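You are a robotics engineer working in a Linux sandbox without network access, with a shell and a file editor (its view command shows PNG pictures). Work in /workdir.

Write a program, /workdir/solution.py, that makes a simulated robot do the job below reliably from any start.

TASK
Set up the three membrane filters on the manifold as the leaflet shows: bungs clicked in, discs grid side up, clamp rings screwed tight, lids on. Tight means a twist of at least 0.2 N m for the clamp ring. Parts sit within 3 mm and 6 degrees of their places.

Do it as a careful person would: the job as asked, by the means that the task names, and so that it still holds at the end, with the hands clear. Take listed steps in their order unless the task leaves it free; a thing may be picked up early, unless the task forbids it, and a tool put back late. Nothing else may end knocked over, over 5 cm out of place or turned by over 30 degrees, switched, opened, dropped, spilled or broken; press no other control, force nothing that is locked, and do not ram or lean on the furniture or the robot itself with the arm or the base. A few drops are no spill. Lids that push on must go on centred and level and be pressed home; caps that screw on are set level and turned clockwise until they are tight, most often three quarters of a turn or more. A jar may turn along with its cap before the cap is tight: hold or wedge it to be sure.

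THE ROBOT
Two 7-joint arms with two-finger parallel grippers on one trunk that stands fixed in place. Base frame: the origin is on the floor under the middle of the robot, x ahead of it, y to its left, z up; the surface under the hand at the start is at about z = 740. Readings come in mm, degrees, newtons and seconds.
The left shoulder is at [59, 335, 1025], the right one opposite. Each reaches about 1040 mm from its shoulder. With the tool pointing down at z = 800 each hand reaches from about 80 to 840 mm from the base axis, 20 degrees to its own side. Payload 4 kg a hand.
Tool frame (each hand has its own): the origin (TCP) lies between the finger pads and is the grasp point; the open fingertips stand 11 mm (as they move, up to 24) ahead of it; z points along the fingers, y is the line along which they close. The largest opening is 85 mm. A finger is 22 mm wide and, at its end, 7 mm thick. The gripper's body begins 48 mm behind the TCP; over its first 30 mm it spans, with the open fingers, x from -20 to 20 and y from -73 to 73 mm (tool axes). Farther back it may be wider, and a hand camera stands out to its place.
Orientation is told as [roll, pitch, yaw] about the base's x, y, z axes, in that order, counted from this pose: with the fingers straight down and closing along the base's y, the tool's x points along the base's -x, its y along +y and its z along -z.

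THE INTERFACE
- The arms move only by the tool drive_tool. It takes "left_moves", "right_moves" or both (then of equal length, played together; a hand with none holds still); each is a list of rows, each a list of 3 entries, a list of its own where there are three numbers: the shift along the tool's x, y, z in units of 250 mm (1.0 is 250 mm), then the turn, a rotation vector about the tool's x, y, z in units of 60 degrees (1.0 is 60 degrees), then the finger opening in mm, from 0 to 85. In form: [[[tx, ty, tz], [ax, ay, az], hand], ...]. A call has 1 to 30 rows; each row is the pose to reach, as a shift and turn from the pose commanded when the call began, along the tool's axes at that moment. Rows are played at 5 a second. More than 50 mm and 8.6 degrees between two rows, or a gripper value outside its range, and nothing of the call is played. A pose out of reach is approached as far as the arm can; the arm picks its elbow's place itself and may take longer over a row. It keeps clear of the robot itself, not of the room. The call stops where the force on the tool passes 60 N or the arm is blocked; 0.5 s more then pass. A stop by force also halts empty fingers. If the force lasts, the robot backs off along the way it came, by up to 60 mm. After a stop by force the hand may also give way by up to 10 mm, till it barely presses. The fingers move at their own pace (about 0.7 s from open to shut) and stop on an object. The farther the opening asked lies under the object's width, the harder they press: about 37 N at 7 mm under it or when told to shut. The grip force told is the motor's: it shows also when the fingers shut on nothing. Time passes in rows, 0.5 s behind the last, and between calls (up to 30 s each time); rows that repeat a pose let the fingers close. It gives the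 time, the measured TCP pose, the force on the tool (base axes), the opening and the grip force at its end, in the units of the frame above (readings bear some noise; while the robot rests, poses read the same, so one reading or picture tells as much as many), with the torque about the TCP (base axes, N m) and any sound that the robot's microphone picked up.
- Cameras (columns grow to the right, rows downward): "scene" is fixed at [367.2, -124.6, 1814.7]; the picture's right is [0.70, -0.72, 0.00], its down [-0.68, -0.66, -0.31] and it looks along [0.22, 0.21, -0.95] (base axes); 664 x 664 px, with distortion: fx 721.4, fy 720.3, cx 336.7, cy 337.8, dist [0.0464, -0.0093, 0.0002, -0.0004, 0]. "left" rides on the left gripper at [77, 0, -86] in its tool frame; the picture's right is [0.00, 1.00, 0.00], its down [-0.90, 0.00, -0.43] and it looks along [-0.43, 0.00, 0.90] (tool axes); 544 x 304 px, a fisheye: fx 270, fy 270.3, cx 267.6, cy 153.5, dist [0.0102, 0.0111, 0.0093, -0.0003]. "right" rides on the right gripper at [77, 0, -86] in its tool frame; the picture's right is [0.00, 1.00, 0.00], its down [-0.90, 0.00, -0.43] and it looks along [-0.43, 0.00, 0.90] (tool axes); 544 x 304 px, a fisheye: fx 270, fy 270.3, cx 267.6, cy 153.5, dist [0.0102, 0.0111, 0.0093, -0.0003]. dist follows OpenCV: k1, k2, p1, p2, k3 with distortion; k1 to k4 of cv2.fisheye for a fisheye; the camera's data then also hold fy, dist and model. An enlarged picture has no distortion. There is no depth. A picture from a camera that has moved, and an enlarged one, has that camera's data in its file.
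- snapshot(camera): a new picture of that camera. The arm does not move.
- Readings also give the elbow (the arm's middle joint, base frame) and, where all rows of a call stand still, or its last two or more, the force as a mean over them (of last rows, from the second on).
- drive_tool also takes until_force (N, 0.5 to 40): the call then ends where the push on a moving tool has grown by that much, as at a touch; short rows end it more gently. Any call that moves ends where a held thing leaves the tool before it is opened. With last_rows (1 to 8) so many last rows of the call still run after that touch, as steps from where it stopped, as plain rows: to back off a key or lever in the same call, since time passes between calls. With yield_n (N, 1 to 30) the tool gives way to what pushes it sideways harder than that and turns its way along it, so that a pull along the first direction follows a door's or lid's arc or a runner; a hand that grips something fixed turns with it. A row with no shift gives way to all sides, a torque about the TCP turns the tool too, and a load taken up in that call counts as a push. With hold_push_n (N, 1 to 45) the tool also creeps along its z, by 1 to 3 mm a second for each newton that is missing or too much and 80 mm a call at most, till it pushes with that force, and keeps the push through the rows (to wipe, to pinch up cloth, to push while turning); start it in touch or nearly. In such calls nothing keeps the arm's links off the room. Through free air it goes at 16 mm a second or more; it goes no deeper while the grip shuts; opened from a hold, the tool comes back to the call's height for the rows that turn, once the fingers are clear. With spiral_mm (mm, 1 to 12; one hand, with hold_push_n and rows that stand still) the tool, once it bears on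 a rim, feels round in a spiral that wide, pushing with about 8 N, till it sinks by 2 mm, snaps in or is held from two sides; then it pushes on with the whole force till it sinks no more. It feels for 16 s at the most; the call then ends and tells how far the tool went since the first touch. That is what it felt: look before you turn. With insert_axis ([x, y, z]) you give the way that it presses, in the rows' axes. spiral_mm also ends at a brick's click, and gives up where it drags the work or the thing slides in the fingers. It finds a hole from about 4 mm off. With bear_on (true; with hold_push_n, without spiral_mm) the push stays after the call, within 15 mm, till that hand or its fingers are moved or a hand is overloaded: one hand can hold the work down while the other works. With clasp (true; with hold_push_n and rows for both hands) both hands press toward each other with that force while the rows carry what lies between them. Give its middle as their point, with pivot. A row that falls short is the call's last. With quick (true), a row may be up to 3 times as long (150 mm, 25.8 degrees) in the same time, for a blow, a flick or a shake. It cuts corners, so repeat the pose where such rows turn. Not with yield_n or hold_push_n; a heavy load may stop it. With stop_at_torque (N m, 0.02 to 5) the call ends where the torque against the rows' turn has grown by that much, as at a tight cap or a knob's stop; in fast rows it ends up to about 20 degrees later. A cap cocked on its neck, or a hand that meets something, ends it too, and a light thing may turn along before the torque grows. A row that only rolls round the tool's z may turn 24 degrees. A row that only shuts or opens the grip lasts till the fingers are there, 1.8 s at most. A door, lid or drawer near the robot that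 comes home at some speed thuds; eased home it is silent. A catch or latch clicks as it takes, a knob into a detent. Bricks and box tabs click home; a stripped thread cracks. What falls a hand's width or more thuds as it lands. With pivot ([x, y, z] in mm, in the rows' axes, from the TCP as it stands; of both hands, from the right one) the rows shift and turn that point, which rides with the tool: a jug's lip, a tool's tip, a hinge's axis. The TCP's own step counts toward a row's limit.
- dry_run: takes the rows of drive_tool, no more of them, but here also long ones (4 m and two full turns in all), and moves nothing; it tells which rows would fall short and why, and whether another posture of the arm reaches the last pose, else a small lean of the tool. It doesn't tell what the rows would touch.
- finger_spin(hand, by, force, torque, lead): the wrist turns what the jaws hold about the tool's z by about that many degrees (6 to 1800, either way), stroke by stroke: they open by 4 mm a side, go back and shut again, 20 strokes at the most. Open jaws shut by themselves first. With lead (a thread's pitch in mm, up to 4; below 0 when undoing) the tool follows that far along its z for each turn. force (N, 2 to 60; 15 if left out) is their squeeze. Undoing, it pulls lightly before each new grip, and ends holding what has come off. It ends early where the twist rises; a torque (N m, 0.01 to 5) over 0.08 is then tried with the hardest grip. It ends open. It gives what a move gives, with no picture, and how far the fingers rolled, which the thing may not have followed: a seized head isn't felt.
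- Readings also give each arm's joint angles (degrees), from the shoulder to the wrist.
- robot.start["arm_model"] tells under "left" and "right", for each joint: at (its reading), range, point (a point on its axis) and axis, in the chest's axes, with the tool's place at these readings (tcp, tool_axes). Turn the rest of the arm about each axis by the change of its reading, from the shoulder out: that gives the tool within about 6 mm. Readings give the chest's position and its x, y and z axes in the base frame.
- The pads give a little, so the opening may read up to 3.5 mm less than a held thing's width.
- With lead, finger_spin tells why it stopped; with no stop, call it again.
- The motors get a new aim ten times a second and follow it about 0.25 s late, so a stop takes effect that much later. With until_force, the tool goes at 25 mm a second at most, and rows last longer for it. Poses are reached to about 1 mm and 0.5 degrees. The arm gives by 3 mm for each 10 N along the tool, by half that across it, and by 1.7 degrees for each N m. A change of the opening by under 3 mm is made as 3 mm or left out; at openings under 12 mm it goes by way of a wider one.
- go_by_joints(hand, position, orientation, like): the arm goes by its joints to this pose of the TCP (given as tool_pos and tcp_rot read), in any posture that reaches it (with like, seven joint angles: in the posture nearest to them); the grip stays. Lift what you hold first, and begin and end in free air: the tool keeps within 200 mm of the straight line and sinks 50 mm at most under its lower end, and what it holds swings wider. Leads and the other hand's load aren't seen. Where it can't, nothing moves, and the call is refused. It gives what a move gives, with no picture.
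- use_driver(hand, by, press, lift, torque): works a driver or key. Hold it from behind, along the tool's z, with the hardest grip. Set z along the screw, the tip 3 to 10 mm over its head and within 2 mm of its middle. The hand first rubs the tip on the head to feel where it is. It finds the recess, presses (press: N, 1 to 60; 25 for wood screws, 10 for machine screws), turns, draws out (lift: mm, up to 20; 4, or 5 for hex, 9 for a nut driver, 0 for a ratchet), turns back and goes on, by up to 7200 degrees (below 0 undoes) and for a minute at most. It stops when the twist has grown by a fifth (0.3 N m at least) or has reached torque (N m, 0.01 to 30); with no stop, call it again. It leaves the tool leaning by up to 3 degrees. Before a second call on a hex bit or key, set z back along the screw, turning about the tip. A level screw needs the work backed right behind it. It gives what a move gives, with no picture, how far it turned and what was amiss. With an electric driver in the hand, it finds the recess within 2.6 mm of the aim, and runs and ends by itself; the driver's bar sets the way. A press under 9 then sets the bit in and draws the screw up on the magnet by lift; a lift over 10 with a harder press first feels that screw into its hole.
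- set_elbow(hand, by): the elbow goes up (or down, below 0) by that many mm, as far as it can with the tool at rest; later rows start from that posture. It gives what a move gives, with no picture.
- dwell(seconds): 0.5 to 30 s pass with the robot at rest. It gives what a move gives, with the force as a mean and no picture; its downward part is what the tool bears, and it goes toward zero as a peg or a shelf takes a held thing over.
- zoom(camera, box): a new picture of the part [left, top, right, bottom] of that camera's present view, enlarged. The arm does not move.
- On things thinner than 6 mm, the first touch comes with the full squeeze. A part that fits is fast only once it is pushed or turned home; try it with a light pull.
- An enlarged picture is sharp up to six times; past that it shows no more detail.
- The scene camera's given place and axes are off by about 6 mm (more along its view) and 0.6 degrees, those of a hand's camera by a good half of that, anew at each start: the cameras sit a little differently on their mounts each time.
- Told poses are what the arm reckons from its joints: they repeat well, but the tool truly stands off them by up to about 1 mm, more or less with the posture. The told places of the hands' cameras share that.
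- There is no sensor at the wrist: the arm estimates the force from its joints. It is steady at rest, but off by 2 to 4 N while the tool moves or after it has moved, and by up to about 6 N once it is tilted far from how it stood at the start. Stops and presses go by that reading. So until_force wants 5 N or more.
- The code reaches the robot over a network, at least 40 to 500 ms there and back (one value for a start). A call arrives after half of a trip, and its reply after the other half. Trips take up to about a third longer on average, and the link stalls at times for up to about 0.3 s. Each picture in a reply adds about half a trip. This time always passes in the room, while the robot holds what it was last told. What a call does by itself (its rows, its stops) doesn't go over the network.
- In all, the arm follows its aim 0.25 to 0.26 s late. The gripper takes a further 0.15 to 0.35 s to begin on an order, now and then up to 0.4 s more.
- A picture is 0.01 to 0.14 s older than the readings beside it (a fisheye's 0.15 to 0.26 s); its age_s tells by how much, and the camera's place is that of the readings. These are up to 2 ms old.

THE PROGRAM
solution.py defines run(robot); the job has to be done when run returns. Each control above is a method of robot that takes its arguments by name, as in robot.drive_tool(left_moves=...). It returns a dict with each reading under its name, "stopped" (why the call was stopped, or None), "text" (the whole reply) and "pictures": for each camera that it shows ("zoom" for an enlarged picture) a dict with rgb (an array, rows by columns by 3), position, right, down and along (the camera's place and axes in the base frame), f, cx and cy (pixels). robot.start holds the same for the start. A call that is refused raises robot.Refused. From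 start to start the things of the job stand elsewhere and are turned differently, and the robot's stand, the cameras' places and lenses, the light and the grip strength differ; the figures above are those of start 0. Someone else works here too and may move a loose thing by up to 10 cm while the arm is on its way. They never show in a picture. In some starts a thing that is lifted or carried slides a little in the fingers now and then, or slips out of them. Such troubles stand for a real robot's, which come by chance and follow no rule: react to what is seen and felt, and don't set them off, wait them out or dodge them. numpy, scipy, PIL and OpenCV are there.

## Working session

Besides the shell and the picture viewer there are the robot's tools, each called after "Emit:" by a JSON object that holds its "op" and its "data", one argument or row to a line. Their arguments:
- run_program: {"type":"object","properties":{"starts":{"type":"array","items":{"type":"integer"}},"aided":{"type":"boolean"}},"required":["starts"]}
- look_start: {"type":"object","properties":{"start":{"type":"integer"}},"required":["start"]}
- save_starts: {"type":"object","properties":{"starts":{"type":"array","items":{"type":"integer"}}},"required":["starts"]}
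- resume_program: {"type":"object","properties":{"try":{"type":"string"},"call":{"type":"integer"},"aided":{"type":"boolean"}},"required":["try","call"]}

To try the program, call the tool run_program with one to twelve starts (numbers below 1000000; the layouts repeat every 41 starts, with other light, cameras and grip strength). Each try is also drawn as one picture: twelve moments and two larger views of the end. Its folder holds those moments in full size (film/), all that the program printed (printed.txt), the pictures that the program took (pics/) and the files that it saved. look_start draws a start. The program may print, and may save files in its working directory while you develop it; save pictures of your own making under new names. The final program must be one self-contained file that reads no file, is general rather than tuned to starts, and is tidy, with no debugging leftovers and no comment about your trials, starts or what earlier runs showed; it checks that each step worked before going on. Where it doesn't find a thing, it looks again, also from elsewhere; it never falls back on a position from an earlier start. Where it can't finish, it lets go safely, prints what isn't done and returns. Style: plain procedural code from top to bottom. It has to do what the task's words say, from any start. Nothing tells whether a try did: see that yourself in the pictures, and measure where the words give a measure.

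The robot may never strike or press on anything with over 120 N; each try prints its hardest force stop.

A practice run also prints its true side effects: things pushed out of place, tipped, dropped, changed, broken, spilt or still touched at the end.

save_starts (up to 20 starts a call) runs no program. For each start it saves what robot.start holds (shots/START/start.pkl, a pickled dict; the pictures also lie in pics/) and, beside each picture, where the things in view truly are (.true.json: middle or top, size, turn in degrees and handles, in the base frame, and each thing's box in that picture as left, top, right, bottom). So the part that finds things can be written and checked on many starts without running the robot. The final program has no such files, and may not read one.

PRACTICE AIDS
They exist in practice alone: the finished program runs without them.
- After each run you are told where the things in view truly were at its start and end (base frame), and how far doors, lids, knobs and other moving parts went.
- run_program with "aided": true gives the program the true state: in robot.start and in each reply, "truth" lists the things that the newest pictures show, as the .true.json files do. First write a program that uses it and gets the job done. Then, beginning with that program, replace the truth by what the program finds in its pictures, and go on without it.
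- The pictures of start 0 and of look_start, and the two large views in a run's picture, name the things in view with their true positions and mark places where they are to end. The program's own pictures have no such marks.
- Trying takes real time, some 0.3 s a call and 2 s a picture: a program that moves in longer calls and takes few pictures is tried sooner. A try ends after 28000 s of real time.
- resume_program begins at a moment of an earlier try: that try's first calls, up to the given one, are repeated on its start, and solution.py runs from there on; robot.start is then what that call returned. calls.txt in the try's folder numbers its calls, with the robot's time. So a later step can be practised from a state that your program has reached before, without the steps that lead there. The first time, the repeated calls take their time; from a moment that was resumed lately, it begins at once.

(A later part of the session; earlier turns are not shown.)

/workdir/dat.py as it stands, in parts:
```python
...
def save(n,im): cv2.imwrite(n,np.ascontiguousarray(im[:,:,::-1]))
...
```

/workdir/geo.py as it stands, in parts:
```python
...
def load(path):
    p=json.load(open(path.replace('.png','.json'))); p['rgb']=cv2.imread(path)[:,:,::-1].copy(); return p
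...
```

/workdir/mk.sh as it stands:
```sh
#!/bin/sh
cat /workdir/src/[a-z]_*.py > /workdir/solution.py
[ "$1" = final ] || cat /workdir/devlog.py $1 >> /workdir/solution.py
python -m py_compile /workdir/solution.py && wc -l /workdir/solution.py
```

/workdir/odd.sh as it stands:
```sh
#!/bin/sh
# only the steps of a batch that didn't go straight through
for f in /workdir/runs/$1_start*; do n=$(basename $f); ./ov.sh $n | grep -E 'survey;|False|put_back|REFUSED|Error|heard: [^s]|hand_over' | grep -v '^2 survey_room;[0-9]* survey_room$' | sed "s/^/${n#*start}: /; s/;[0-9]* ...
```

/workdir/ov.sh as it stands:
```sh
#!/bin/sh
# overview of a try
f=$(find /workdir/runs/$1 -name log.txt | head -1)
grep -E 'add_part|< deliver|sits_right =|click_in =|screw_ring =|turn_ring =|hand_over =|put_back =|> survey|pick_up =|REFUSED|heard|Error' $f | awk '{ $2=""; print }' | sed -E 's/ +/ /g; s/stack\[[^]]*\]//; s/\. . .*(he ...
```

View /workdir/runs/031_start1230/film.png

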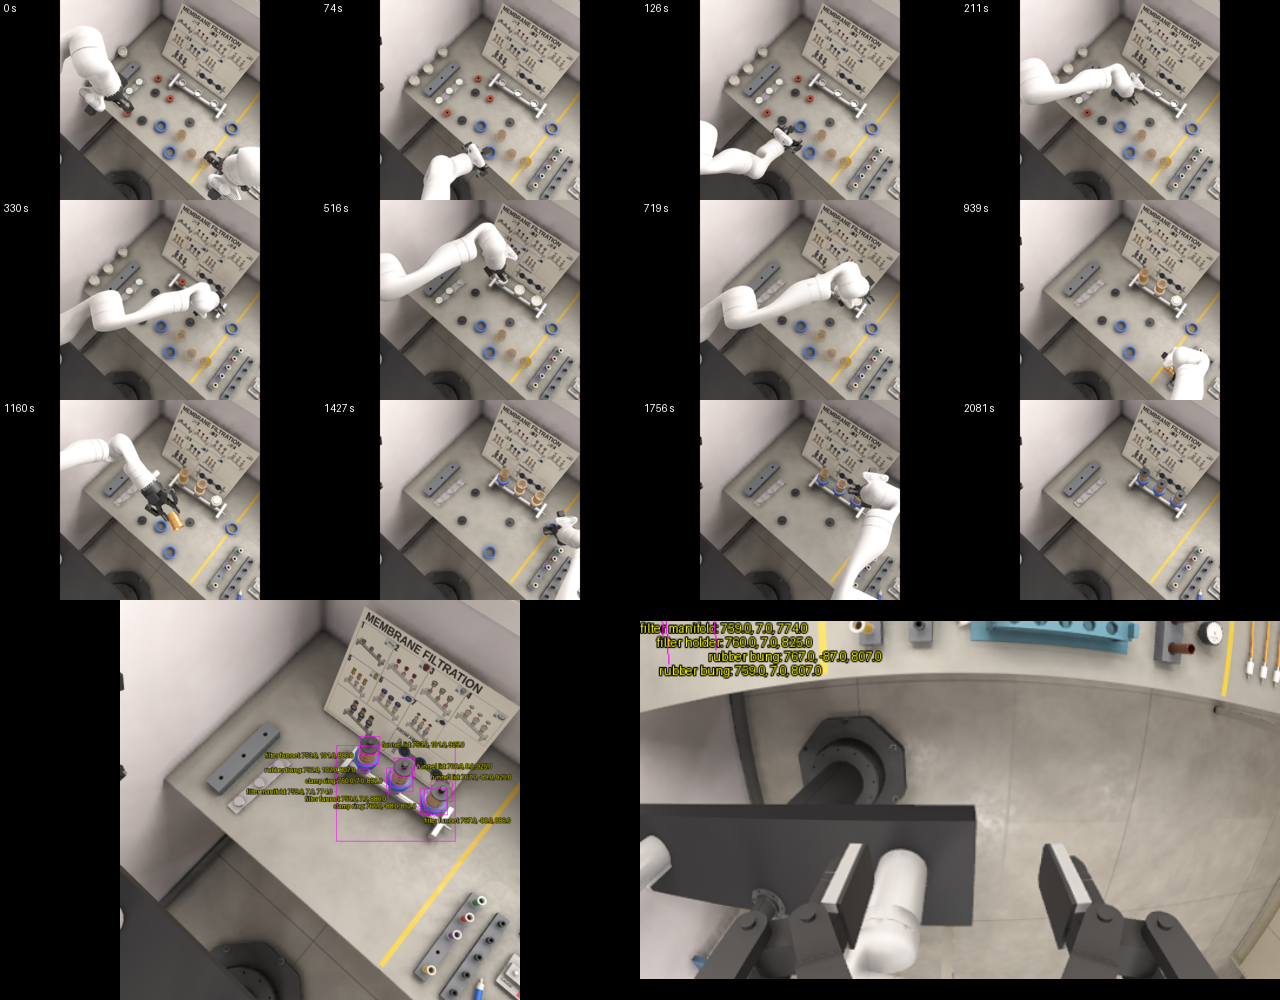

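View /workdir/runs/031_start2481/film.png

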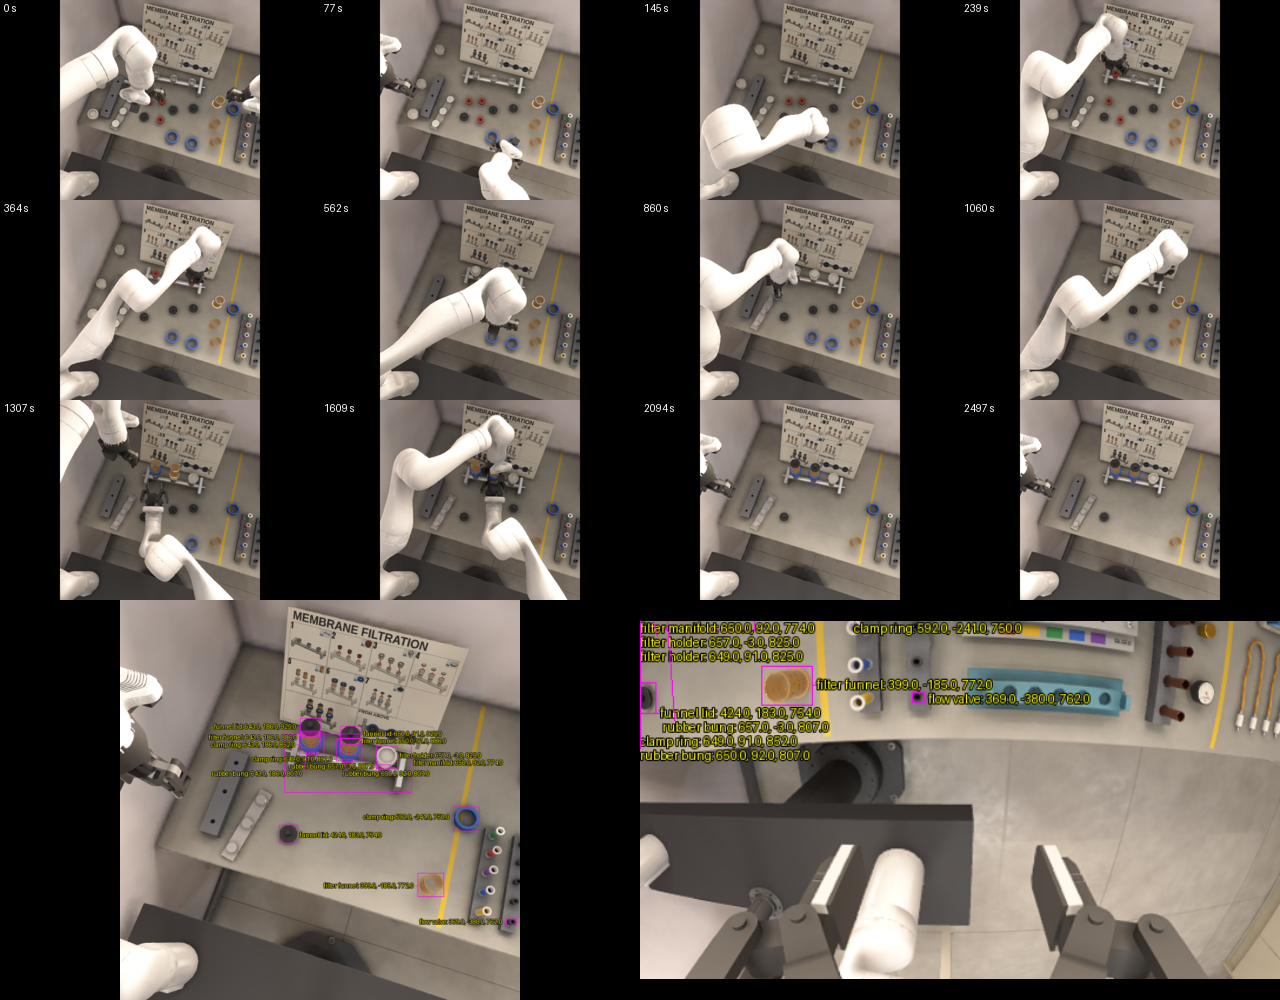

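```bash
cd /workdir && ./mk.sh
```

```text
1636 /workdir/solution.py
```

Emit:
{"op": "run_program", "data": {
  "starts": [1230,2481]
}}

```text
start 1230: the program ran to its end; ended at 1732 s after 1095 calls; force stops 0; side effects: none; picture: runs/032_start1230/film.png
truly, at the start (base frame, mm): filter manifold middle [759.0, 8.0, 774.0], turned -86.0 degrees; filter holder middle [691.0, 467.0, 769.0], turned -71.0 degrees; membrane disc middle [482.0, 297.0, 758.0], turned -93.0 degrees; filter funnel middle [507.0, -150.0, 772.0], turned -77.0 degrees; funnel lid middle [481.0, 137.0, 754.0], turned -137.0 degrees; filter holder middle [472.0, 458.0, 769.0], turned -127.0 degrees; membrane disc middle [553.0, 293.0, 758.0], turned -93.0 degrees; filter funnel middle [546.0, -61.0, 772.0], turned -101.0 degrees; funnel lid middle [639.0, 186.0, 754.0], turned -169.0 degrees; filter holder middle [567.0, 453.0, 769.0], turned -50.0 degrees; membrane disc middle [625.0, 289.0, 758.0], turned -93.0 degrees; filter funnel middle [523.0, -223.0, 772.0], turned -170.0 degrees; funnel lid middle [632.0, -52.0, 754.0], turned -167.0 degrees; rubber bung middle [460.0, 218.0, 753.0], turned -92.0 degrees; clamp ring middle [452.0, -71.0, 750.0], turned -13.0 degrees; rubber bung middle [660.0, 103.0, 753.0], turned 41.0 degrees
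truly, at the end (base frame, mm): filter manifold middle [759.0, 8.0, 774.0], turned -86.0 degrees; filter holder middle [752.0, 102.0, 825.0], turned -138.0 degrees; membrane disc middle [766.0, -87.0, 853.0], turned 44.0 degrees; filter funnel middle [758.0, 8.0, 886.0], turned -53.0 degrees; funnel lid middle [767.0, -88.0, 925.0], turned 88.0 degrees; filter holder middle [766.0, -87.0, 825.0], turned 54.0 degrees; membrane disc middle [759.0, 8.0, 853.0], turned -63.0 degrees; filter funnel middle [752.0, 102.0, 886.0], turned -64.0 degrees; funnel lid middle [752.0, 101.0, 925.0], turned -169.0 degrees; filter holder middle [759.0, 8.0, 825.0], turned -156.0 degrees; membrane disc middle [751.0, 102.0, 853.0], turned -128.0 degrees; filter funnel middle [766.0, -87.0, 886.0], turned -137.0 degrees; funnel lid middle [759.0, 8.0, 925.0], turned -121.0 degrees; rubber bung middle [766.0, -87.0, 807.0], turned -114.0 degrees; clamp ring middle [766.0, -87.0, 852.0], turned 78.0 degrees; rubber bung middle [752.0, 102.0, 807.0], turned 44.0 degrees
All three filters are set up.
t 1731.7 calls 1095

start 2481: the program ran to its end; ended at 1678 s after 1012 calls; force stops 0; side effects: none; picture: runs/032_start2481/film.png
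truly, at the start (base frame, mm): filter manifold middle [650.0, 92.0, 774.0], turned -86.0 degrees; filter holder middle [357.0, 419.0, 769.0], turned -124.0 degrees; membrane disc middle [349.0, 306.0, 758.0], turned -101.0 degrees; filter funnel middle [601.0, -158.0, 772.0], turned -98.0 degrees; funnel lid middle [501.0, 51.0, 754.0], turned 95.0 degrees; filter holder middle [738.0, 423.0, 769.0], turned 124.0 degrees; membrane disc middle [419.0, 293.0, 758.0], turned -101.0 degrees; filter funnel middle [484.0, -164.0, 772.0], turned 13.0 degrees; funnel lid middle [424.0, 183.0, 754.0], turned -28.0 degrees; filter holder middle [520.0, 443.0, 769.0], turned 6.0 degrees; membrane disc middle [490.0, 279.0, 758.0], turned -101.0 degrees; filter funnel middle [399.0, -185.0, 772.0], turned -154.0 degrees; funnel lid middle [540.0, -47.0, 754.0], turned -66.0 degrees; rubber bung middle [429.0, 98.0, 753.0], turned 59.0 degrees; clamp ring middle [363.0, -83.0, 750.0], turned 47.0 degrees; rubber bung middle [507.0, 183.0, 753.0], turned 55.0 degrees
truly, at the end (base frame, mm): filter manifold middle [650.0, 92.0, 774.0], turned -86.0 degrees; filter holder middle [656.0, -3.0, 825.0], turned 19.0 degrees; filter funnel middle [643.0, 186.0, 886.0], turned 67.0 degrees; funnel lid middle [643.0, 186.0, 925.0], turned 110.0 degrees; filter holder middle [643.0, 186.0, 825.0], turned 22.0 degrees; filter funnel middle [650.0, 91.0, 886.0], turned 76.0 degrees; funnel lid middle [658.0, -3.0, 925.0], turned -131.0 degrees; filter holder middle [649.0, 91.0, 825.0], turned -50.0 degrees; membrane disc middle [642.0, 186.0, 853.0], turned 169.0 degrees; filter funnel middle [657.0, -3.0, 886.0], turned -122.0 degrees; funnel lid middle [650.0, 91.0, 925.0],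 turned -36.0 degrees; rubber bung middle [657.0, -3.0, 807.0], turned 58.0 degrees; clamp ring middle [649.0, 91.0, 852.0], turned 6.0 degrees; rubber bung middle [650.0, 92.0, 807.0], turned 51.0 degrees; clamp ring middle [656.0, -3.0, 852.0], turned -67.0 degrees; rubber bung middle [643.0, 186.0, 807.0], turned -152.0 degrees
All three filters are set up.
t 1677.9 calls 1012
```

```bash
cd /workdir && ./odd.sh 032; grep -hE 'thud|left the tool' runs/032_start*/log.txt | cut -c1-200; for s in 1230 2481; do echo == $s; diff <(cut -d' ' -f1,4 runs/031_start$s/calls.txt) <(cut -d' ' -f1,4 runs/032_start$s/calls.txt) | head -3; done; ls runs/031_start1230/film | head -20
```

```text
1230: 178 add_part bung ;191 pick_up=(left,0);193 heard: thud STOP stopped (left hand): the held thing lef;193 deliver=False;194 put_back=None;194 survey;224 sits_right=False;243 pick_up=(right,1);263 hand_over=True;275 deliver=True;278 sits_right=True;290 heard: snap;291 click_in=True
2481: 138 add_part bung ;150 pick_up=None;150 survey;178 sits_right=False;193 pick_up=(left,0);205 deliver=True;208 sits_right=True;220 heard: snap;221 click_in=True
2481: 323 add_part holder ;338 pick_up=(left,0);339 put_back=None;339 survey;368 sits_right=False;384 pick_up=(left,0);395 deliver=True;398 sits_right=True
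2481: 427 add_part disc ;441 pick_up=(left,0);442 put_back=None;442 survey;470 sits_right=False;486 pick_up=(left,0);498 deliver=True;501 sits_right=True
 193  304.4     . g l [657.4, 18.9, 887.7] [-0.3, 24.0, -167.0] F [1.5, 0.2, -0.2] op 30.0 0.0 q3 9.4 heard: thud STOP stopped (left hand): the held thing left the tool; the commanded pose is now the 
 338  523.0    . d l [357.3, 418.7, 881.8] [0.0, 12.6, -30.1] F [-0.6, -0.2, 1.5] op 45.9 0.1 q3 0.1 STOP stopped in row 5 (left hand): the held thing left the tool; the commanded pose is now the meas
 441  679.0    . d l [419.0, 292.1, 852.9] [0.0, -0.1, -179.9] F [-0.5, 1.0, -1.0] op 35.1 0.1 q3 1.6 STOP stopped in row 5 (left hand): the held thing left the tool; the commanded pose is now the mea
== 1230
194c194
< 194 go_by_joints
---
== 2481
150,151c150,151
< 150 drive_tool
< 151 drive_tool
00_0s.png
01_74s.png
02_126s.png
03_211s.png
04_330s.png
05_516s.png
06_719s.png
07_939s.png
08_1160s.png
09_1427s.png
10_1756s.png
11_2081s.png
```

```bash
cd /workdir && cat mont.py | head -20; python - <<'E'
import re
for s in (1230,2481):
    L=[l.split() for l in open(f'runs/031_start{s}/calls.txt')]
    out=[];last=-99
    for l in L:
        if l[3]=='snapshot':
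            if int(l[0])-last>8: out.append(f'{l[0]}({l[1]}s)')
            last=int(l[0])
    print(s,'surveys at',out)
E
ls runs/031_start1230/pics | grep png | sed 's/.png//' | awk -F_ '$1+0>480 && $1+0<900' | sort -n | tr '\n' ' '; cat runs/031_start1230/pics/$(ls runs/031_start1230/pics | grep zoom.json | head -1)
```

```text
import sys
from PIL import Image, ImageDraw
def mont(out, files, cols=3, size=None):
    ims=[Image.open(f).convert('RGB') for f in files]
    if size: ims=[im.resize((size,int(size*im.height/im.width)),Image.LANCZOS) for im in ims]
    w=max(i.width for i in ims);h=max(i.height for i in ims)
    rows=(len(ims)+cols-1)//cols
    W=Image.new('RGB',(w*cols,h*rows))
    for i,im in enumerate(ims):
        W.paste(im,((i%cols)*w,(i//cols)*h))
        ImageDraw.Draw(W).text(((i%cols)*w+3,(i//cols)*h+3),'/'.join(files[i].split('/')[-3:]),fill=(255,255,0))
    W.save(out)
if __name__=='__main__':
    mont(sys.argv[1],sys.argv[4:],int(sys.argv[2]),int(sys.argv[3]) or None)
1230 surveys at ['5(19.4s)', '86(162.2s)', '364(560.0s)', '551(838.6s)', '609(977.2s)']
2481 surveys at ['5(20.4s)', '80(165.8s)', '361(559.7s)', '429(657.3s)', '514(783.8s)', '570(868.0s)', '633(961.4s)', '672(1022.0s)', '703(1069.5s)', '734(1116.9s)', '1093(1741.7s)', '1134(1804.3s)', '1166(1855.2s)', '1207(1919.8s)', '1248(1983.3s)', '1280(2033.2s)', '1342(2126.9s)', '1383(2190.4s)', '1424(2255.2s)', '1465(2320.2s)', '1497(2369.8s)', '1529(2420.3s)']
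490_zoom 497_zoom 500_zoom 512_zoom 513_zoom 522_zoom 528_zoom 531_zoom 541_zoom 542_zoom 550_zoom 557_zoom 560_zoom 569_zoom 570_zoom 579_zoom 585_zoom 588_zoom 599_left 602_left 604_left 606_left 608_left 610_left 612_left 614_left 616_left 624_zoom 627_zoom 629_zoom 635_zoom 641_zoom 647_zoom 652_zoom 656_zoom 660_left 662_left 664_left 666_left 668_left 671_left 673_left 675_left 677_left 684_zoom 687_zoom 690_zoom 697_zoom 704_zoom 709_zoom 714_zoom 722_zoom 727_zoom 730_zoom 745_zoom 748_zoom 762_zoom 763_zoom 771_zoom 772_zoom 780_zoom 785_zoom 788_zoom 797_zoom 798_zoom 807_zoom 820_zoom {"position": [414.6, -75.0, 1140.3], "right": [-0.0045, -1.0, 0.0006], "down": [-0.9999, 0.0045, 0.0112], "along": [-0.0111, -0.0005, -0.9999], "f": 2029.4, "cx": 276.1, "cy": 490.4, "age_s": 0.211}
```

```bash
cd /workdir && P=runs/031_start1230/pics; python mont.py m1.png 4 400 $(for i in 585_zoom 588_zoom 604_left 606_left 624_zoom 627_zoom 629_zoom 635_zoom 641_zoom 647_zoom 652_zoom 656_zoom 664_left 666_left 684_zoom 697_zoom; do echo $P/$i.png; done); python - <<'E'
from PIL import Image
im=Image.open('/workdir/m1.png'); print(im.size); im.resize((im.width*3//4,im.height*3//4)).save('/workdir/m1.png')
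E
for i in 585 588 624 627 629 635 641 647 652 656 684 697; do echo $i $(python -c "import json;d=json.load(open('$P/${i}_zoom.json'));print(d['position'],d['along'])"); done; sed -n '535,552p;574,610p' runs/031_start1230/calls.txt | awk '{printf "%s:%s:%s ",$1,$2,substr($4,1,2)}'
```

```text
(1600, 1600)
585 [544.8, -246.3, 983.2] [-0.0193, 0.0161, -0.9997]
588 [545.1, -246.4, 944.7] [-0.0198, 0.0159, -0.9997]
624 [797.8, -83.1, 1086.7] [-0.0264, -0.0068, -0.9996]
627 [798.0, -103.0, 1111.5] [-0.0263, -0.0065, -0.9996]
629 [798.0, -103.0, 1111.5] [-0.0264, -0.0065, -0.9996]
635 [526.7, -193.8, 960.0] [-0.112, -0.6133, -0.7819]
641 [511.0, -204.2, 923.1] [0.001, -0.5977, -0.8017]
647 [514.6, -209.3, 874.3] [0.0051, -0.5777, -0.8163]
652 [519.1, -383.1, 932.8] [0.0006, 0.4883, -0.8727]
656 [522.4, -201.6, 933.0] [-0.0794, -0.4857, -0.8705]
684 [796.1, -79.7, 1086.7] [-0.0238, -0.0072, -0.9997]
697 [526.5, -193.2, 960.0] [-0.108, -0.6143, -0.7817]
535:816.0:dr 536:816.8:dr 537:816.9:zo 538:818.2:dr 539:819.0:dr 540:819.1:zo 541:820.1:dr 542:822.0:dr 543:822.8:dr 544:824.7:dr 545:826.3:dr 546:827.5:dr 547:831.4:go 548:835.2:go 549:836.4:dr 550:838.5:go 551:838.6:sn 552:840.9:go 574:900.5:zo 575:902.9:dr 576:903.7:dr 577:903.8:zo 578:906.4:dr 579:906.5:zo 580:908.1:dr 581:912.5:go 582:916.8:go 583:917.6:dr 584:918.5:dr 585:918.6:zo 586:922.1:dr 587:923.0:dr 588:934.5:go 589:935.3:dr 590:936.1:dr 591:936.3:zo 592:938.7:dr 593:939.5:dr 594:940.4:dr 595:941.2:dr 596:941.3:zo 597:943.7:dr 598:952.4:go 599:953.2:dr 600:954.1:dr 601:954.2:zo 602:965.2:go 603:966.2:dr 604:967.0:dr 605:967.2:zo 606:971.6:go 607:973.8:go 608:977.1:go 609:977.2:sn 610:979.7:go 
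```

View /workdir/m1.png

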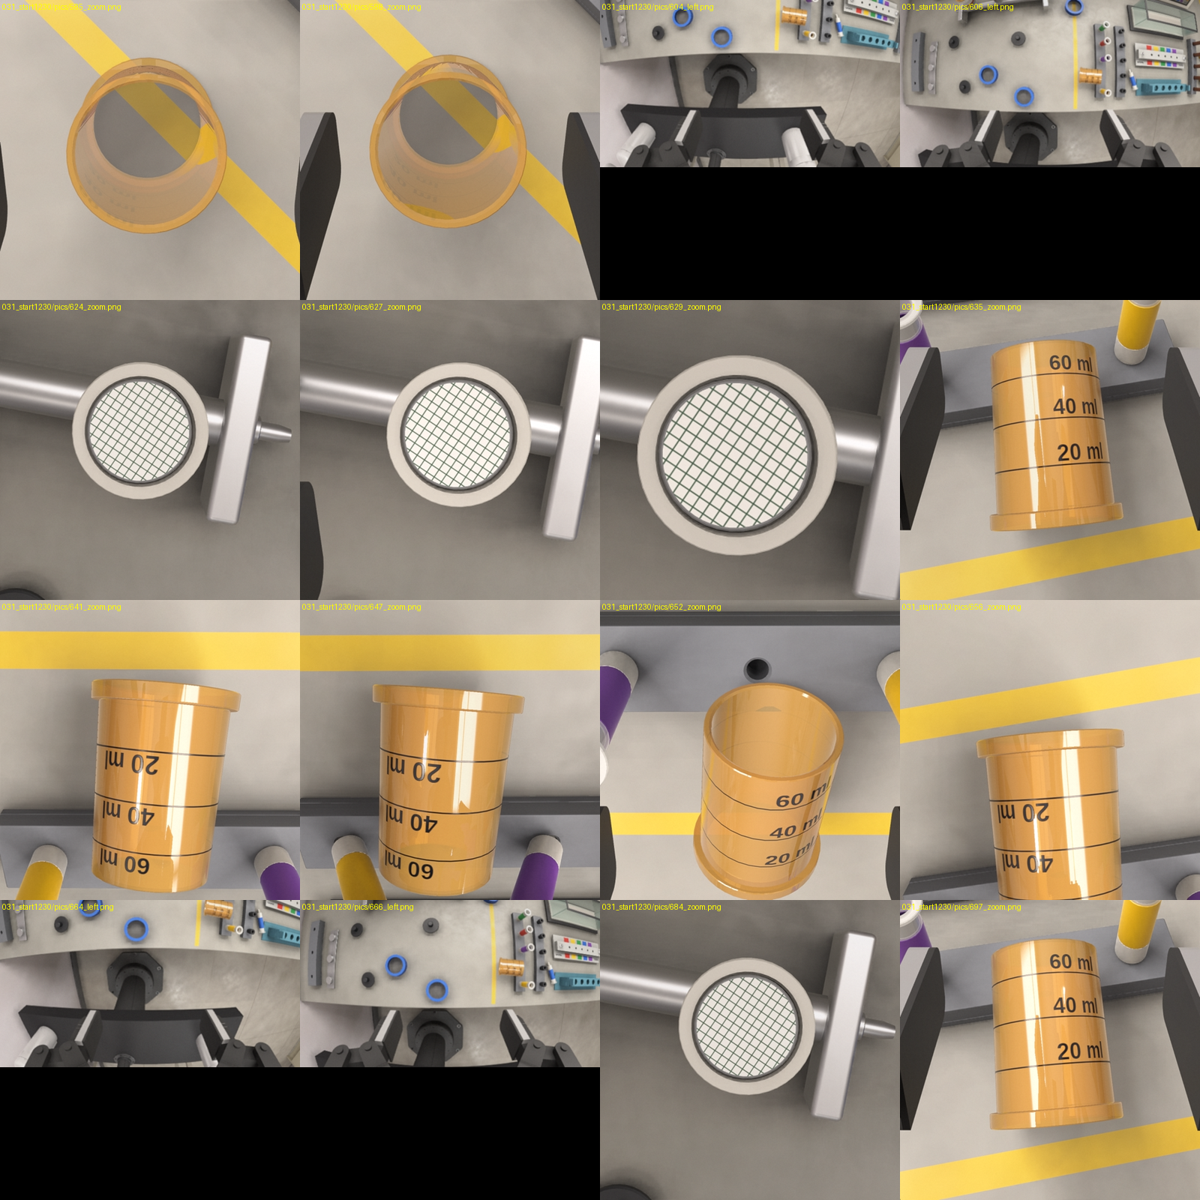

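```bash
cd /workdir && P=runs/031_start2481/pics; awk '$1>=395 && $1<=680 {printf "%s:%s ",$1,substr($4,1,2)}' runs/031_start2481/calls.txt; echo; for f in $(ls $P | grep zoom.json | sort -n | awk -F_ '$1+0>440 && $1+0<720'); do echo -n "${f%%_*}$(python -c "import json;d=json.load(open('$P/$f'));print([round(x) for x in d['position']])") "; done
```

```text
395:go 396:dr 397:zo 398:dr 399:dr 400:zo 401:go 402:dr 403:go 404:dr 405:zo 406:dr 407:dr 408:zo 409:go 410:dr 411:go 412:dr 413:zo 414:dr 415:dr 416:zo 417:go 418:dr 419:go 420:dr 421:zo 422:dr 423:dr 424:zo 425:go 426:dr 427:dr 428:go 429:sn 430:go 431:sn 432:go 433:sn 434:go 435:sn 436:go 437:sn 438:go 439:sn 440:go 441:sn 442:go 443:sn 444:go 445:sn 446:go 447:dr 448:go 449:dr 450:zo 451:dr 452:dr 453:zo 454:dr 455:zo 456:go 457:dr 458:go 459:go 460:dr 461:zo 462:dr 463:dr 464:zo 465:dr 466:dr 467:dr 468:dr 469:dr 470:go 471:go 472:dr 473:dr 474:zo 475:zo 476:dr 477:dr 478:dr 479:dr 480:dr 481:dr 482:dr 483:dr 484:zo 485:go 486:dr 487:go 488:dr 489:dr 490:zo 491:go 492:go 493:dr 494:zo 495:dr 496:dr 497:zo 498:go 499:dr 500:go 501:dr 502:zo 503:dr 504:dr 505:zo 506:go 507:dr 508:go 509:dr 510:zo 511:go 512:dr 513:go 514:sn 515:go 516:sn 517:go 518:sn 519:go 520:sn 521:go 522:sn 523:go 524:sn 525:go 526:sn 527:go 528:sn 529:go 530:sn 531:go 532:dr 533:go 534:dr 535:zo 536:dr 537:dr 538:zo 539:dr 540:zo 541:go 542:dr 543:go 544:dr 545:dr 546:zo 547:go 548:go 549:dr 550:zo 551:dr 552:dr 553:zo 554:go 555:dr 556:go 557:dr 558:zo 559:dr 560:dr 561:zo 562:go 563:dr 564:go 565:dr 566:zo 567:go 568:dr 569:go 570:sn 571:go 572:sn 573:go 574:sn 575:go 576:sn 577:go 578:sn 579:go 580:sn 581:go 582:sn 583:go 584:sn 585:go 586:sn 587:go 588:dr 589:go 590:dr 591:zo 592:dr 593:dr 594:zo 595:dr 596:zo 597:go 598:dr 599:go 600:dr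 601:dr 602:zo 603:go 604:go 605:dr 606:zo 607:dr 608:dr 609:zo 610:go 611:dr 612:go 613:dr 614:zo 615:dr 616:dr 617:zo 618:dr 619:dr 620:dr 621:dr 622:dr 623:dr 624:dr 625:go 626:go 627:go 628:dr 629:go 630:dr 631:go 632:go 633:sn 634:go 635:sn 636:go 637:sn 638:go 639:sn 640:go 641:sn 642:go 643:sn 644:go 645:sn 646:go 647:sn 648:go 649:sn 650:go 651:dr 652:go 653:dr 654:zo 655:dr 656:dr 657:zo 658:dr 659:zo 660:go 661:dr 662:go 663:go 664:dr 665:zo 666:dr 667:dr 668:zo 669:go 670:dr 671:go 672:sn 673:go 674:sn 675:go 676:sn 677:go 678:sn 679:go 680:sn 
443[552, 165, 845] 449[556, 162, 923] 452[554, 166, 846] 457[559, 162, 923] 460[557, 168, 846] 465[559, 163, 922] 468[556, 166, 844] 496[729, 94, 1000] 499[708, 94, 1024] 501[708, 94, 1024] 507[445, 305, 921] 510[444, 305, 858] 521[690, 161, 973] 522[690, 161, 973] 531[700, 173, 971] 537[591, 232, 940] 541[570, 168, 923] 544[566, 172, 845] 549[564, 165, 922] 553[560, 169, 845] 558[561, 163, 922] 584[712, 10, 1015] 587[692, 10, 1040] 589[692, 10, 1040] 595[592, 233, 940] 599[569, 169, 924] 602[566, 172, 845] 607[564, 166, 923] 610[562, 169, 845] 615[561, 163, 923] 641[715, -1, 1015] 645[694, -1, 1040] 647[694, -1, 1040] 653[591, 233, 940] 657[568, 168, 923] 660[566, 172, 845] 665[563, 165, 923] 668[562, 164, 852] 706[715, -1, 1015] 709[695, -1, 1040] 711[695, -1, 1040] 718[433, 310, 921] 
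```

```bash
cd /workdir && P=runs/031_start2481/pics; ls $P | grep png | sed 's/.png//' | awk -F_ '$1+0>395 && $1+0<445' | sort -n | tr '\n' ' '; cat > pm.py <<'E'
import sys,glob
from PIL import Image,ImageDraw
run=sys.argv[1]; cols=int(sys.argv[2]); S=int(sys.argv[3]); ids=sys.argv[4:]
W=Image.new('RGB',(cols*S,((len(ids)+cols-1)//cols)*S))
for k,i in enumerate(ids):
    f=glob.glob(f'runs/{run}/pics/{int(i):03d}_*.png')[0]; im=Image.open(f).convert('RGB'); im.thumbnail((S,S),Image.LANCZOS)
    W.paste(im,(k%cols*S,k//cols*S)); ImageDraw.Draw(W).text((k%cols*S+3,k//cols*S+3),str(i),fill=(255,0,0))
W.save('m1.png')
E
python pm.py 031_start2481 5 240 443 449 452 460 468 507 510 521 522 531 537 541 544 549 553 595 602 610 660 668
```

```text
402_left 405_left 407_left 409_left 411_left 413_left 415_left 417_left 419_left 425_zoom 428_zoom 430_zoom 436_zoom 440_zoom 443_zoom 
```

View /workdir/m1.png

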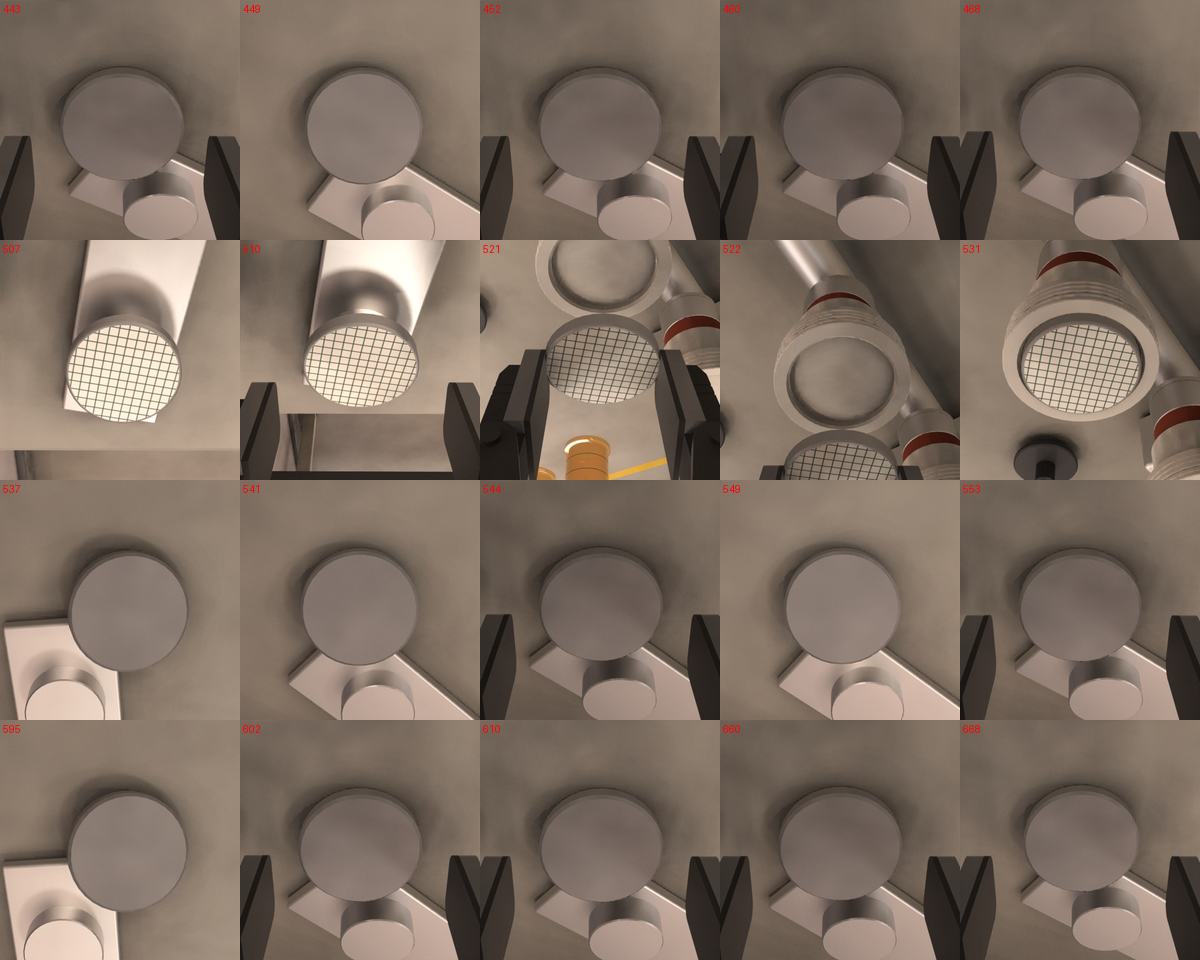

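```bash
cd /workdir && awk '$1>=612 && $1<=634 {printf "%s:%s:%s ",$1,$2,substr($4,1,2)}' runs/031_start2481/calls.txt; cat > solution.py <<'E'
def run(robot):
    s=robot.start
    for k in ('left_tool_pos','left_tcp_rot','left_opening','left_finger_force','right_tool_pos','right_tcp_rot','right_opening','stopped'): print(k,s.get(k))
    print([l for l in s['text'].split('\n') if l.startswith('heard')])
    r=robot.snapshot(camera='left'); print([(t['name'],t['centre'],t.get('tilt')) for t in r.get('truth',[]) if 'disc' in t['name']])
    r=robot.zoom(camera='left',box=[170,100,370,300])
E
```

```text
612:931.8:go 613:932.7:dr 614:932.9:zo 615:935.3:dr 616:936.2:dr 617:936.4:zo 618:937.8:dr 619:939.1:dr 620:940.0:dr 621:941.2:dr 622:943.0:dr 623:945.1:dr 624:946.2:dr 625:948.5:go 626:950.7:go 627:952.4:go 628:953.7:dr 629:955.0:go 630:956.5:dr 631:958.9:go 632:961.2:go 633:961.4:sn 634:963.8:go 
```

Emit:
{"op": "resume_program", "data": {
  "try": "031_start2481",
  "call": 622,
  "aided": true
}}

```text
start 2481: the program ran to its end; ended at 944 s after 2 calls; force stops 0; side effects: mf disc1 is still touched; picture: runs/033_start2481/film.png
truly, at the start (base frame, mm): filter manifold middle [650.0, 92.0, 774.0], turned -86.0 degrees; filter holder middle [357.0, 419.0, 769.0], turned -124.0 degrees; membrane disc middle [349.0, 306.0, 758.0], turned -101.0 degrees; filter funnel middle [601.0, -158.0, 772.0], turned -98.0 degrees; funnel lid middle [501.0, 51.0, 754.0], turned 95.0 degrees; filter holder middle [738.0, 423.0, 769.0], turned 124.0 degrees; membrane disc middle [419.0, 293.0, 758.0], turned -101.0 degrees; filter funnel middle [484.0, -164.0, 772.0], turned 13.0 degrees; funnel lid middle [424.0, 183.0, 754.0], turned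 -28.0 degrees; filter holder middle [520.0, 443.0, 769.0], turned 6.0 degrees; membrane disc middle [490.0, 279.0, 758.0], turned -101.0 degrees; filter funnel middle [399.0, -185.0, 772.0], turned -154.0 degrees; funnel lid middle [540.0, -47.0, 754.0], turned -66.0 degrees; rubber bung middle [429.0, 98.0, 753.0], turned 59.0 degrees; clamp ring middle [363.0, -83.0, 750.0], turned 47.0 degrees; rubber bung middle [507.0, 183.0, 753.0], turned 55.0 degrees
truly, at the end (base frame, mm): filter manifold middle [650.0, 92.0, 774.0], turned -86.0 degrees; filter holder middle [657.0, -3.0, 825.0], turned 56.0 degrees; membrane disc middle [650.0, 91.0, 853.0], turned -42.0 degrees; filter funnel middle [601.0, -158.0, 772.0], turned -98.0 degrees; funnel lid middle [501.0, 51.0, 754.0], turned 95.0 degrees; filter holder middle [643.0, 186.0, 825.0], turned 94.0 degrees; membrane disc middle [517.0, 251.0, 822.0], turned -142.0 degrees; filter funnel middle [484.0, -164.0, 772.0], turned 13.0 degrees; funnel lid middle [424.0, 183.0, 754.0], turned -28.0 degrees; filter holder middle [650.0, 91.0, 825.0], turned 21.0 degrees; membrane disc middle [643.0, 186.0, 853.0], turned -117.0 degrees; filter funnel middle [399.0, -185.0, 772.0], turned -154.0 degrees; funnel lid middle [540.0, -47.0, 754.0], turned -66.0 degrees; rubber bung middle [657.0, -3.0, 807.0], turned 59.0 degrees; clamp ring middle [363.0, -83.0, 750.0], turned 47.0 degrees; rubber bung middle [650.0, 92.0, 807.0], turned 55.0 degrees
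left_tool_pos [518.2, 246.9, 843.3]
left_tcp_rot [-0.2, -12.8, 118.3]
left_opening 37.2
left_finger_force 17.0
right_tool_pos [340.1, -429.3, 1119.7]
right_tcp_rot [-0.1, 0.1, -179.7]
right_opening 85.2
stopped None
[]
[('membrane disc', [650.0, 91.0, 853.0], 0), ('membrane disc', [517.0, 251.0, 822.0], 168), ('membrane disc', [643.0, 186.0, 853.0], 0)]
```

Emit:
{"op": "resume_program", "data": {
  "try": "031_start2481",
  "call": 626,
  "aided": true
}}

```text
start 2481: the program ran to its end; ended at 951 s after 2 calls; force stops 0; side effects: mf disc1 is still touched; picture: runs/034_start2481/film.png
truly, at the start (base frame, mm): filter manifold middle [650.0, 92.0, 774.0], turned -86.0 degrees; filter holder middle [357.0, 419.0, 769.0], turned -124.0 degrees; membrane disc middle [349.0, 306.0, 758.0], turned -101.0 degrees; filter funnel middle [601.0, -158.0, 772.0], turned -98.0 degrees; funnel lid middle [501.0, 51.0, 754.0], turned 95.0 degrees; filter holder middle [738.0, 423.0, 769.0], turned 124.0 degrees; membrane disc middle [419.0, 293.0, 758.0], turned -101.0 degrees; filter funnel middle [484.0, -164.0, 772.0], turned 13.0 degrees; funnel lid middle [424.0, 183.0, 754.0], turned -28.0 degrees; filter holder middle [520.0, 443.0, 769.0], turned 6.0 degrees; membrane disc middle [490.0, 279.0, 758.0], turned -101.0 degrees; filter funnel middle [399.0, -185.0, 772.0], turned -154.0 degrees; funnel lid middle [540.0, -47.0, 754.0], turned -66.0 degrees; rubber bung middle [429.0, 98.0, 753.0], turned 59.0 degrees; clamp ring middle [363.0, -83.0, 750.0], turned 47.0 degrees; rubber bung middle [507.0, 183.0, 753.0], turned 55.0 degrees
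truly, at the end (base frame, mm): filter manifold middle [650.0, 92.0, 774.0], turned -86.0 degrees; filter holder middle [657.0, -3.0, 825.0], turned 56.0 degrees; membrane disc middle [650.0, 91.0, 853.0], turned -42.0 degrees; filter funnel middle [601.0, -158.0, 772.0], turned -98.0 degrees; funnel lid middle [501.0, 51.0, 754.0], turned 95.0 degrees; filter holder middle [643.0, 186.0, 825.0], turned 94.0 degrees; membrane disc middle [317.0, 48.0, 894.0], turned -79.0 degrees; filter funnel middle [484.0, -164.0, 772.0], turned 13.0 degrees; funnel lid middle [424.0, 183.0, 754.0], turned -28.0 degrees; filter holder middle [650.0, 91.0, 825.0], turned 21.0 degrees; membrane disc middle [643.0, 186.0, 853.0], turned -117.0 degrees; filter funnel middle [399.0, -185.0, 772.0], turned -154.0 degrees; funnel lid middle [540.0, -47.0, 754.0], turned -66.0 degrees; rubber bung middle [657.0, -3.0, 807.0], turned 59.0 degrees; clamp ring middle [363.0, -83.0, 750.0], turned 47.0 degrees; rubber bung middle [650.0, 92.0, 807.0], turned 55.0 degrees
left_tool_pos [328.0, 59.6, 907.4]
left_tcp_rot [47.8, -25.9, 156.4]
left_opening 37.2
left_finger_force 17.0
right_tool_pos [340.0, -429.3, 1119.8]
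right_tcp_rot [-0.1, 0.1, -179.8]
right_opening 52.5
stopped None
[]
[('membrane disc', [650.0, 91.0, 853.0], 0), ('membrane disc', [317.0, 48.0, 894.0], 128)]
```

Emit:
{"op": "resume_program", "data": {
  "try": "031_start2481",
  "call": 627,
  "aided": true
}}

```text
start 2481: the program ran to its end; ended at 954 s after 2 calls; force stops 0; side effects: mf disc1 is still touched; picture: runs/035_start2481/film.png
truly, at the start (base frame, mm): filter manifold middle [650.0, 92.0, 774.0], turned -86.0 degrees; filter holder middle [357.0, 419.0, 769.0], turned -124.0 degrees; membrane disc middle [349.0, 306.0, 758.0], turned -101.0 degrees; filter funnel middle [601.0, -158.0, 772.0], turned -98.0 degrees; funnel lid middle [501.0, 51.0, 754.0], turned 95.0 degrees; filter holder middle [738.0, 423.0, 769.0], turned 124.0 degrees; membrane disc middle [419.0, 293.0, 758.0], turned -101.0 degrees; filter funnel middle [484.0, -164.0, 772.0], turned 13.0 degrees; funnel lid middle [424.0, 183.0, 754.0], turned -28.0 degrees; filter holder middle [520.0, 443.0, 769.0], turned 6.0 degrees; membrane disc middle [490.0, 279.0, 758.0], turned -101.0 degrees; filter funnel middle [399.0, -185.0, 772.0], turned -154.0 degrees; funnel lid middle [540.0, -47.0, 754.0], turned -66.0 degrees; rubber bung middle [429.0, 98.0, 753.0], turned 59.0 degrees; clamp ring middle [363.0, -83.0, 750.0], turned 47.0 degrees; rubber bung middle [507.0, 183.0, 753.0], turned 55.0 degrees
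truly, at the end (base frame, mm): filter manifold middle [650.0, 92.0, 774.0], turned -86.0 degrees; filter holder middle [657.0, -3.0, 825.0], turned 56.0 degrees; membrane disc middle [650.0, 91.0, 853.0], turned -42.0 degrees; filter funnel middle [601.0, -158.0, 772.0], turned -98.0 degrees; funnel lid middle [501.0, 51.0, 754.0], turned 95.0 degrees; filter holder middle [643.0, 186.0, 825.0], turned 94.0 degrees; membrane disc middle [340.0, -34.0, 971.0], turned -36.0 degrees; filter funnel middle [484.0, -164.0, 772.0], turned 13.0 degrees; funnel lid middle [424.0, 183.0, 754.0], turned -28.0 degrees; filter holder middle [650.0, 91.0, 825.0], turned 21.0 degrees; membrane disc middle [643.0, 186.0, 853.0], turned -117.0 degrees; filter funnel middle [399.0, -185.0, 772.0], turned -154.0 degrees; funnel lid middle [540.0, -47.0, 754.0], turned -66.0 degrees; rubber bung middle [657.0, -3.0, 807.0], turned 59.0 degrees; clamp ring middle [363.0, -83.0, 750.0], turned 47.0 degrees; rubber bung middle [650.0, 92.0, 807.0], turned 55.0 degrees
left_tool_pos [347.5, -15.4, 977.6]
left_tcp_rot [68.7, -42.2, 170.5]
left_opening 37.2
left_finger_force 17.0
right_tool_pos [340.0, -429.3, 1119.8]
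right_tcp_rot [-0.1, 0.1, -179.8]
right_opening 52.5
stopped None
[]
[('membrane disc', [650.0, 91.0, 853.0], 0), ('membrane disc', [340.0, -34.0, 971.0], 106)]
```

```bash
cd /workdir && cat > solution.py <<'E'
def run(robot):
    s=robot.start
    print(s['text'][:1500])
    r=robot.snapshot(camera='scene'); print([(t['name'],t['centre'],t.get('tilt')) for t in r.get('truth',[]) if 'disc' in t['name']])
E
```

```text
(no output)
```

Emit:
{"op": "resume_program", "data": {
  "try": "031_start2481",
  "call": 628,
  "aided": true
}}

```text
start 2481: the program ran to its end; ended at 955 s after 1 calls; force stops 0; side effects: mf disc1 on the floor; picture: runs/036_start2481/film.png
truly, at the start (base frame, mm): filter manifold middle [650.0, 92.0, 774.0], turned -86.0 degrees; filter holder middle [357.0, 419.0, 769.0], turned -124.0 degrees; membrane disc middle [349.0, 306.0, 758.0], turned -101.0 degrees; filter funnel middle [601.0, -158.0, 772.0], turned -98.0 degrees; funnel lid middle [501.0, 51.0, 754.0], turned 95.0 degrees; filter holder middle [738.0, 423.0, 769.0], turned 124.0 degrees; membrane disc middle [419.0, 293.0, 758.0], turned -101.0 degrees; filter funnel middle [484.0, -164.0, 772.0], turned 13.0 degrees; funnel lid middle [424.0, 183.0, 754.0], turned -28.0 degrees; filter holder middle [520.0, 443.0, 769.0], turned 6.0 degrees; membrane disc middle [490.0, 279.0, 758.0], turned -101.0 degrees; filter funnel middle [399.0, -185.0, 772.0], turned -154.0 degrees; funnel lid middle [540.0, -47.0, 754.0], turned -66.0 degrees; rubber bung middle [429.0, 98.0, 753.0], turned 59.0 degrees; clamp ring middle [363.0, -83.0, 750.0], turned 47.0 degrees; rubber bung middle [507.0, 183.0, 753.0], turned 55.0 degrees
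truly, at the end (base frame, mm): filter manifold middle [650.0, 92.0, 774.0], turned -86.0 degrees; filter holder middle [657.0, -3.0, 825.0], turned 56.0 degrees; membrane disc middle [650.0, 91.0, 853.0], turned -42.0 degrees; filter funnel middle [601.0, -158.0, 772.0], turned -98.0 degrees; funnel lid middle [501.0, 51.0, 754.0], turned 95.0 degrees; filter holder middle [643.0, 186.0, 825.0], turned 94.0 degrees; membrane disc middle [63.0, -546.0, 176.0], turned 61.0 degrees; filter funnel middle [484.0, -164.0, 772.0], turned 13.0 degrees; funnel lid middle [424.0, 183.0, 754.0], turned -28.0 degrees; filter holder middle [650.0, 91.0, 825.0], turned 21.0 degrees; membrane disc middle [643.0, 186.0, 853.0], turned -117.0 degrees; filter funnel middle [399.0, -185.0, 772.0], turned -154.0 degrees; funnel lid middle [540.0, -47.0, 754.0], turned -66.0 degrees; rubber bung middle [657.0, -3.0, 807.0], turned 59.0 degrees; clamp ring middle [363.0, -83.0, 750.0], turned 47.0 degrees; rubber bung middle [650.0, 92.0, 807.0], turned 55.0 degrees
t: 954.2
left_tool_pos: [347.4, -15.3, 977.4]
left_tcp_rot: [68.8, -42.2, 170.4]
left_wrist_force: [-0.9, -0.9, 2.2]
left_mean force: [-0.78, -0.73, 1.91]
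left_ft_torque: [0.09, 0.0, -0.91]
left_opening: 44.4
left_finger_force: 0.1
left_joint angles: [8.8, 41.2, -1.6, 112.5, -70.0, 81.3, 19.7]
left_elbow: [334.1, 293.2, 1342.0]
right_tool_pos: [340.1, -429.4, 1119.6]
right_tcp_rot: [-0.1, 0.1, -179.8]
right_wrist_force: [0.8, 0.3, -1.0]
right_mean force: [0.81, 0.3, -0.96]
right_ft_torque: [-0.09, 0.06, 0.04]
right_opening: 52.5
right_finger_force: 0.1
right_joint angles: [-10.3, -2.6, 9.1, 95.5, 0.3, 87.1, 19.6]
right_elbow: [41.1, -331.8, 1444.9]
left joints allow a turn about the tool's z of: [160.0, -200.0]
chest position: [0.1, 0.2, 1025.0]
chest axes: [[1.0, 0.0, 0.0], [0.0, 1.0, 0.0], [0.0, 0.0, 1.0]]
heard: thud
[('membrane disc', [650.0, 91.0, 853.0], 0), ('membrane disc', [145.0, -450.0, 332.0], 147), ('membrane disc', [643.0, 186.0, 853.0], 0)]
```

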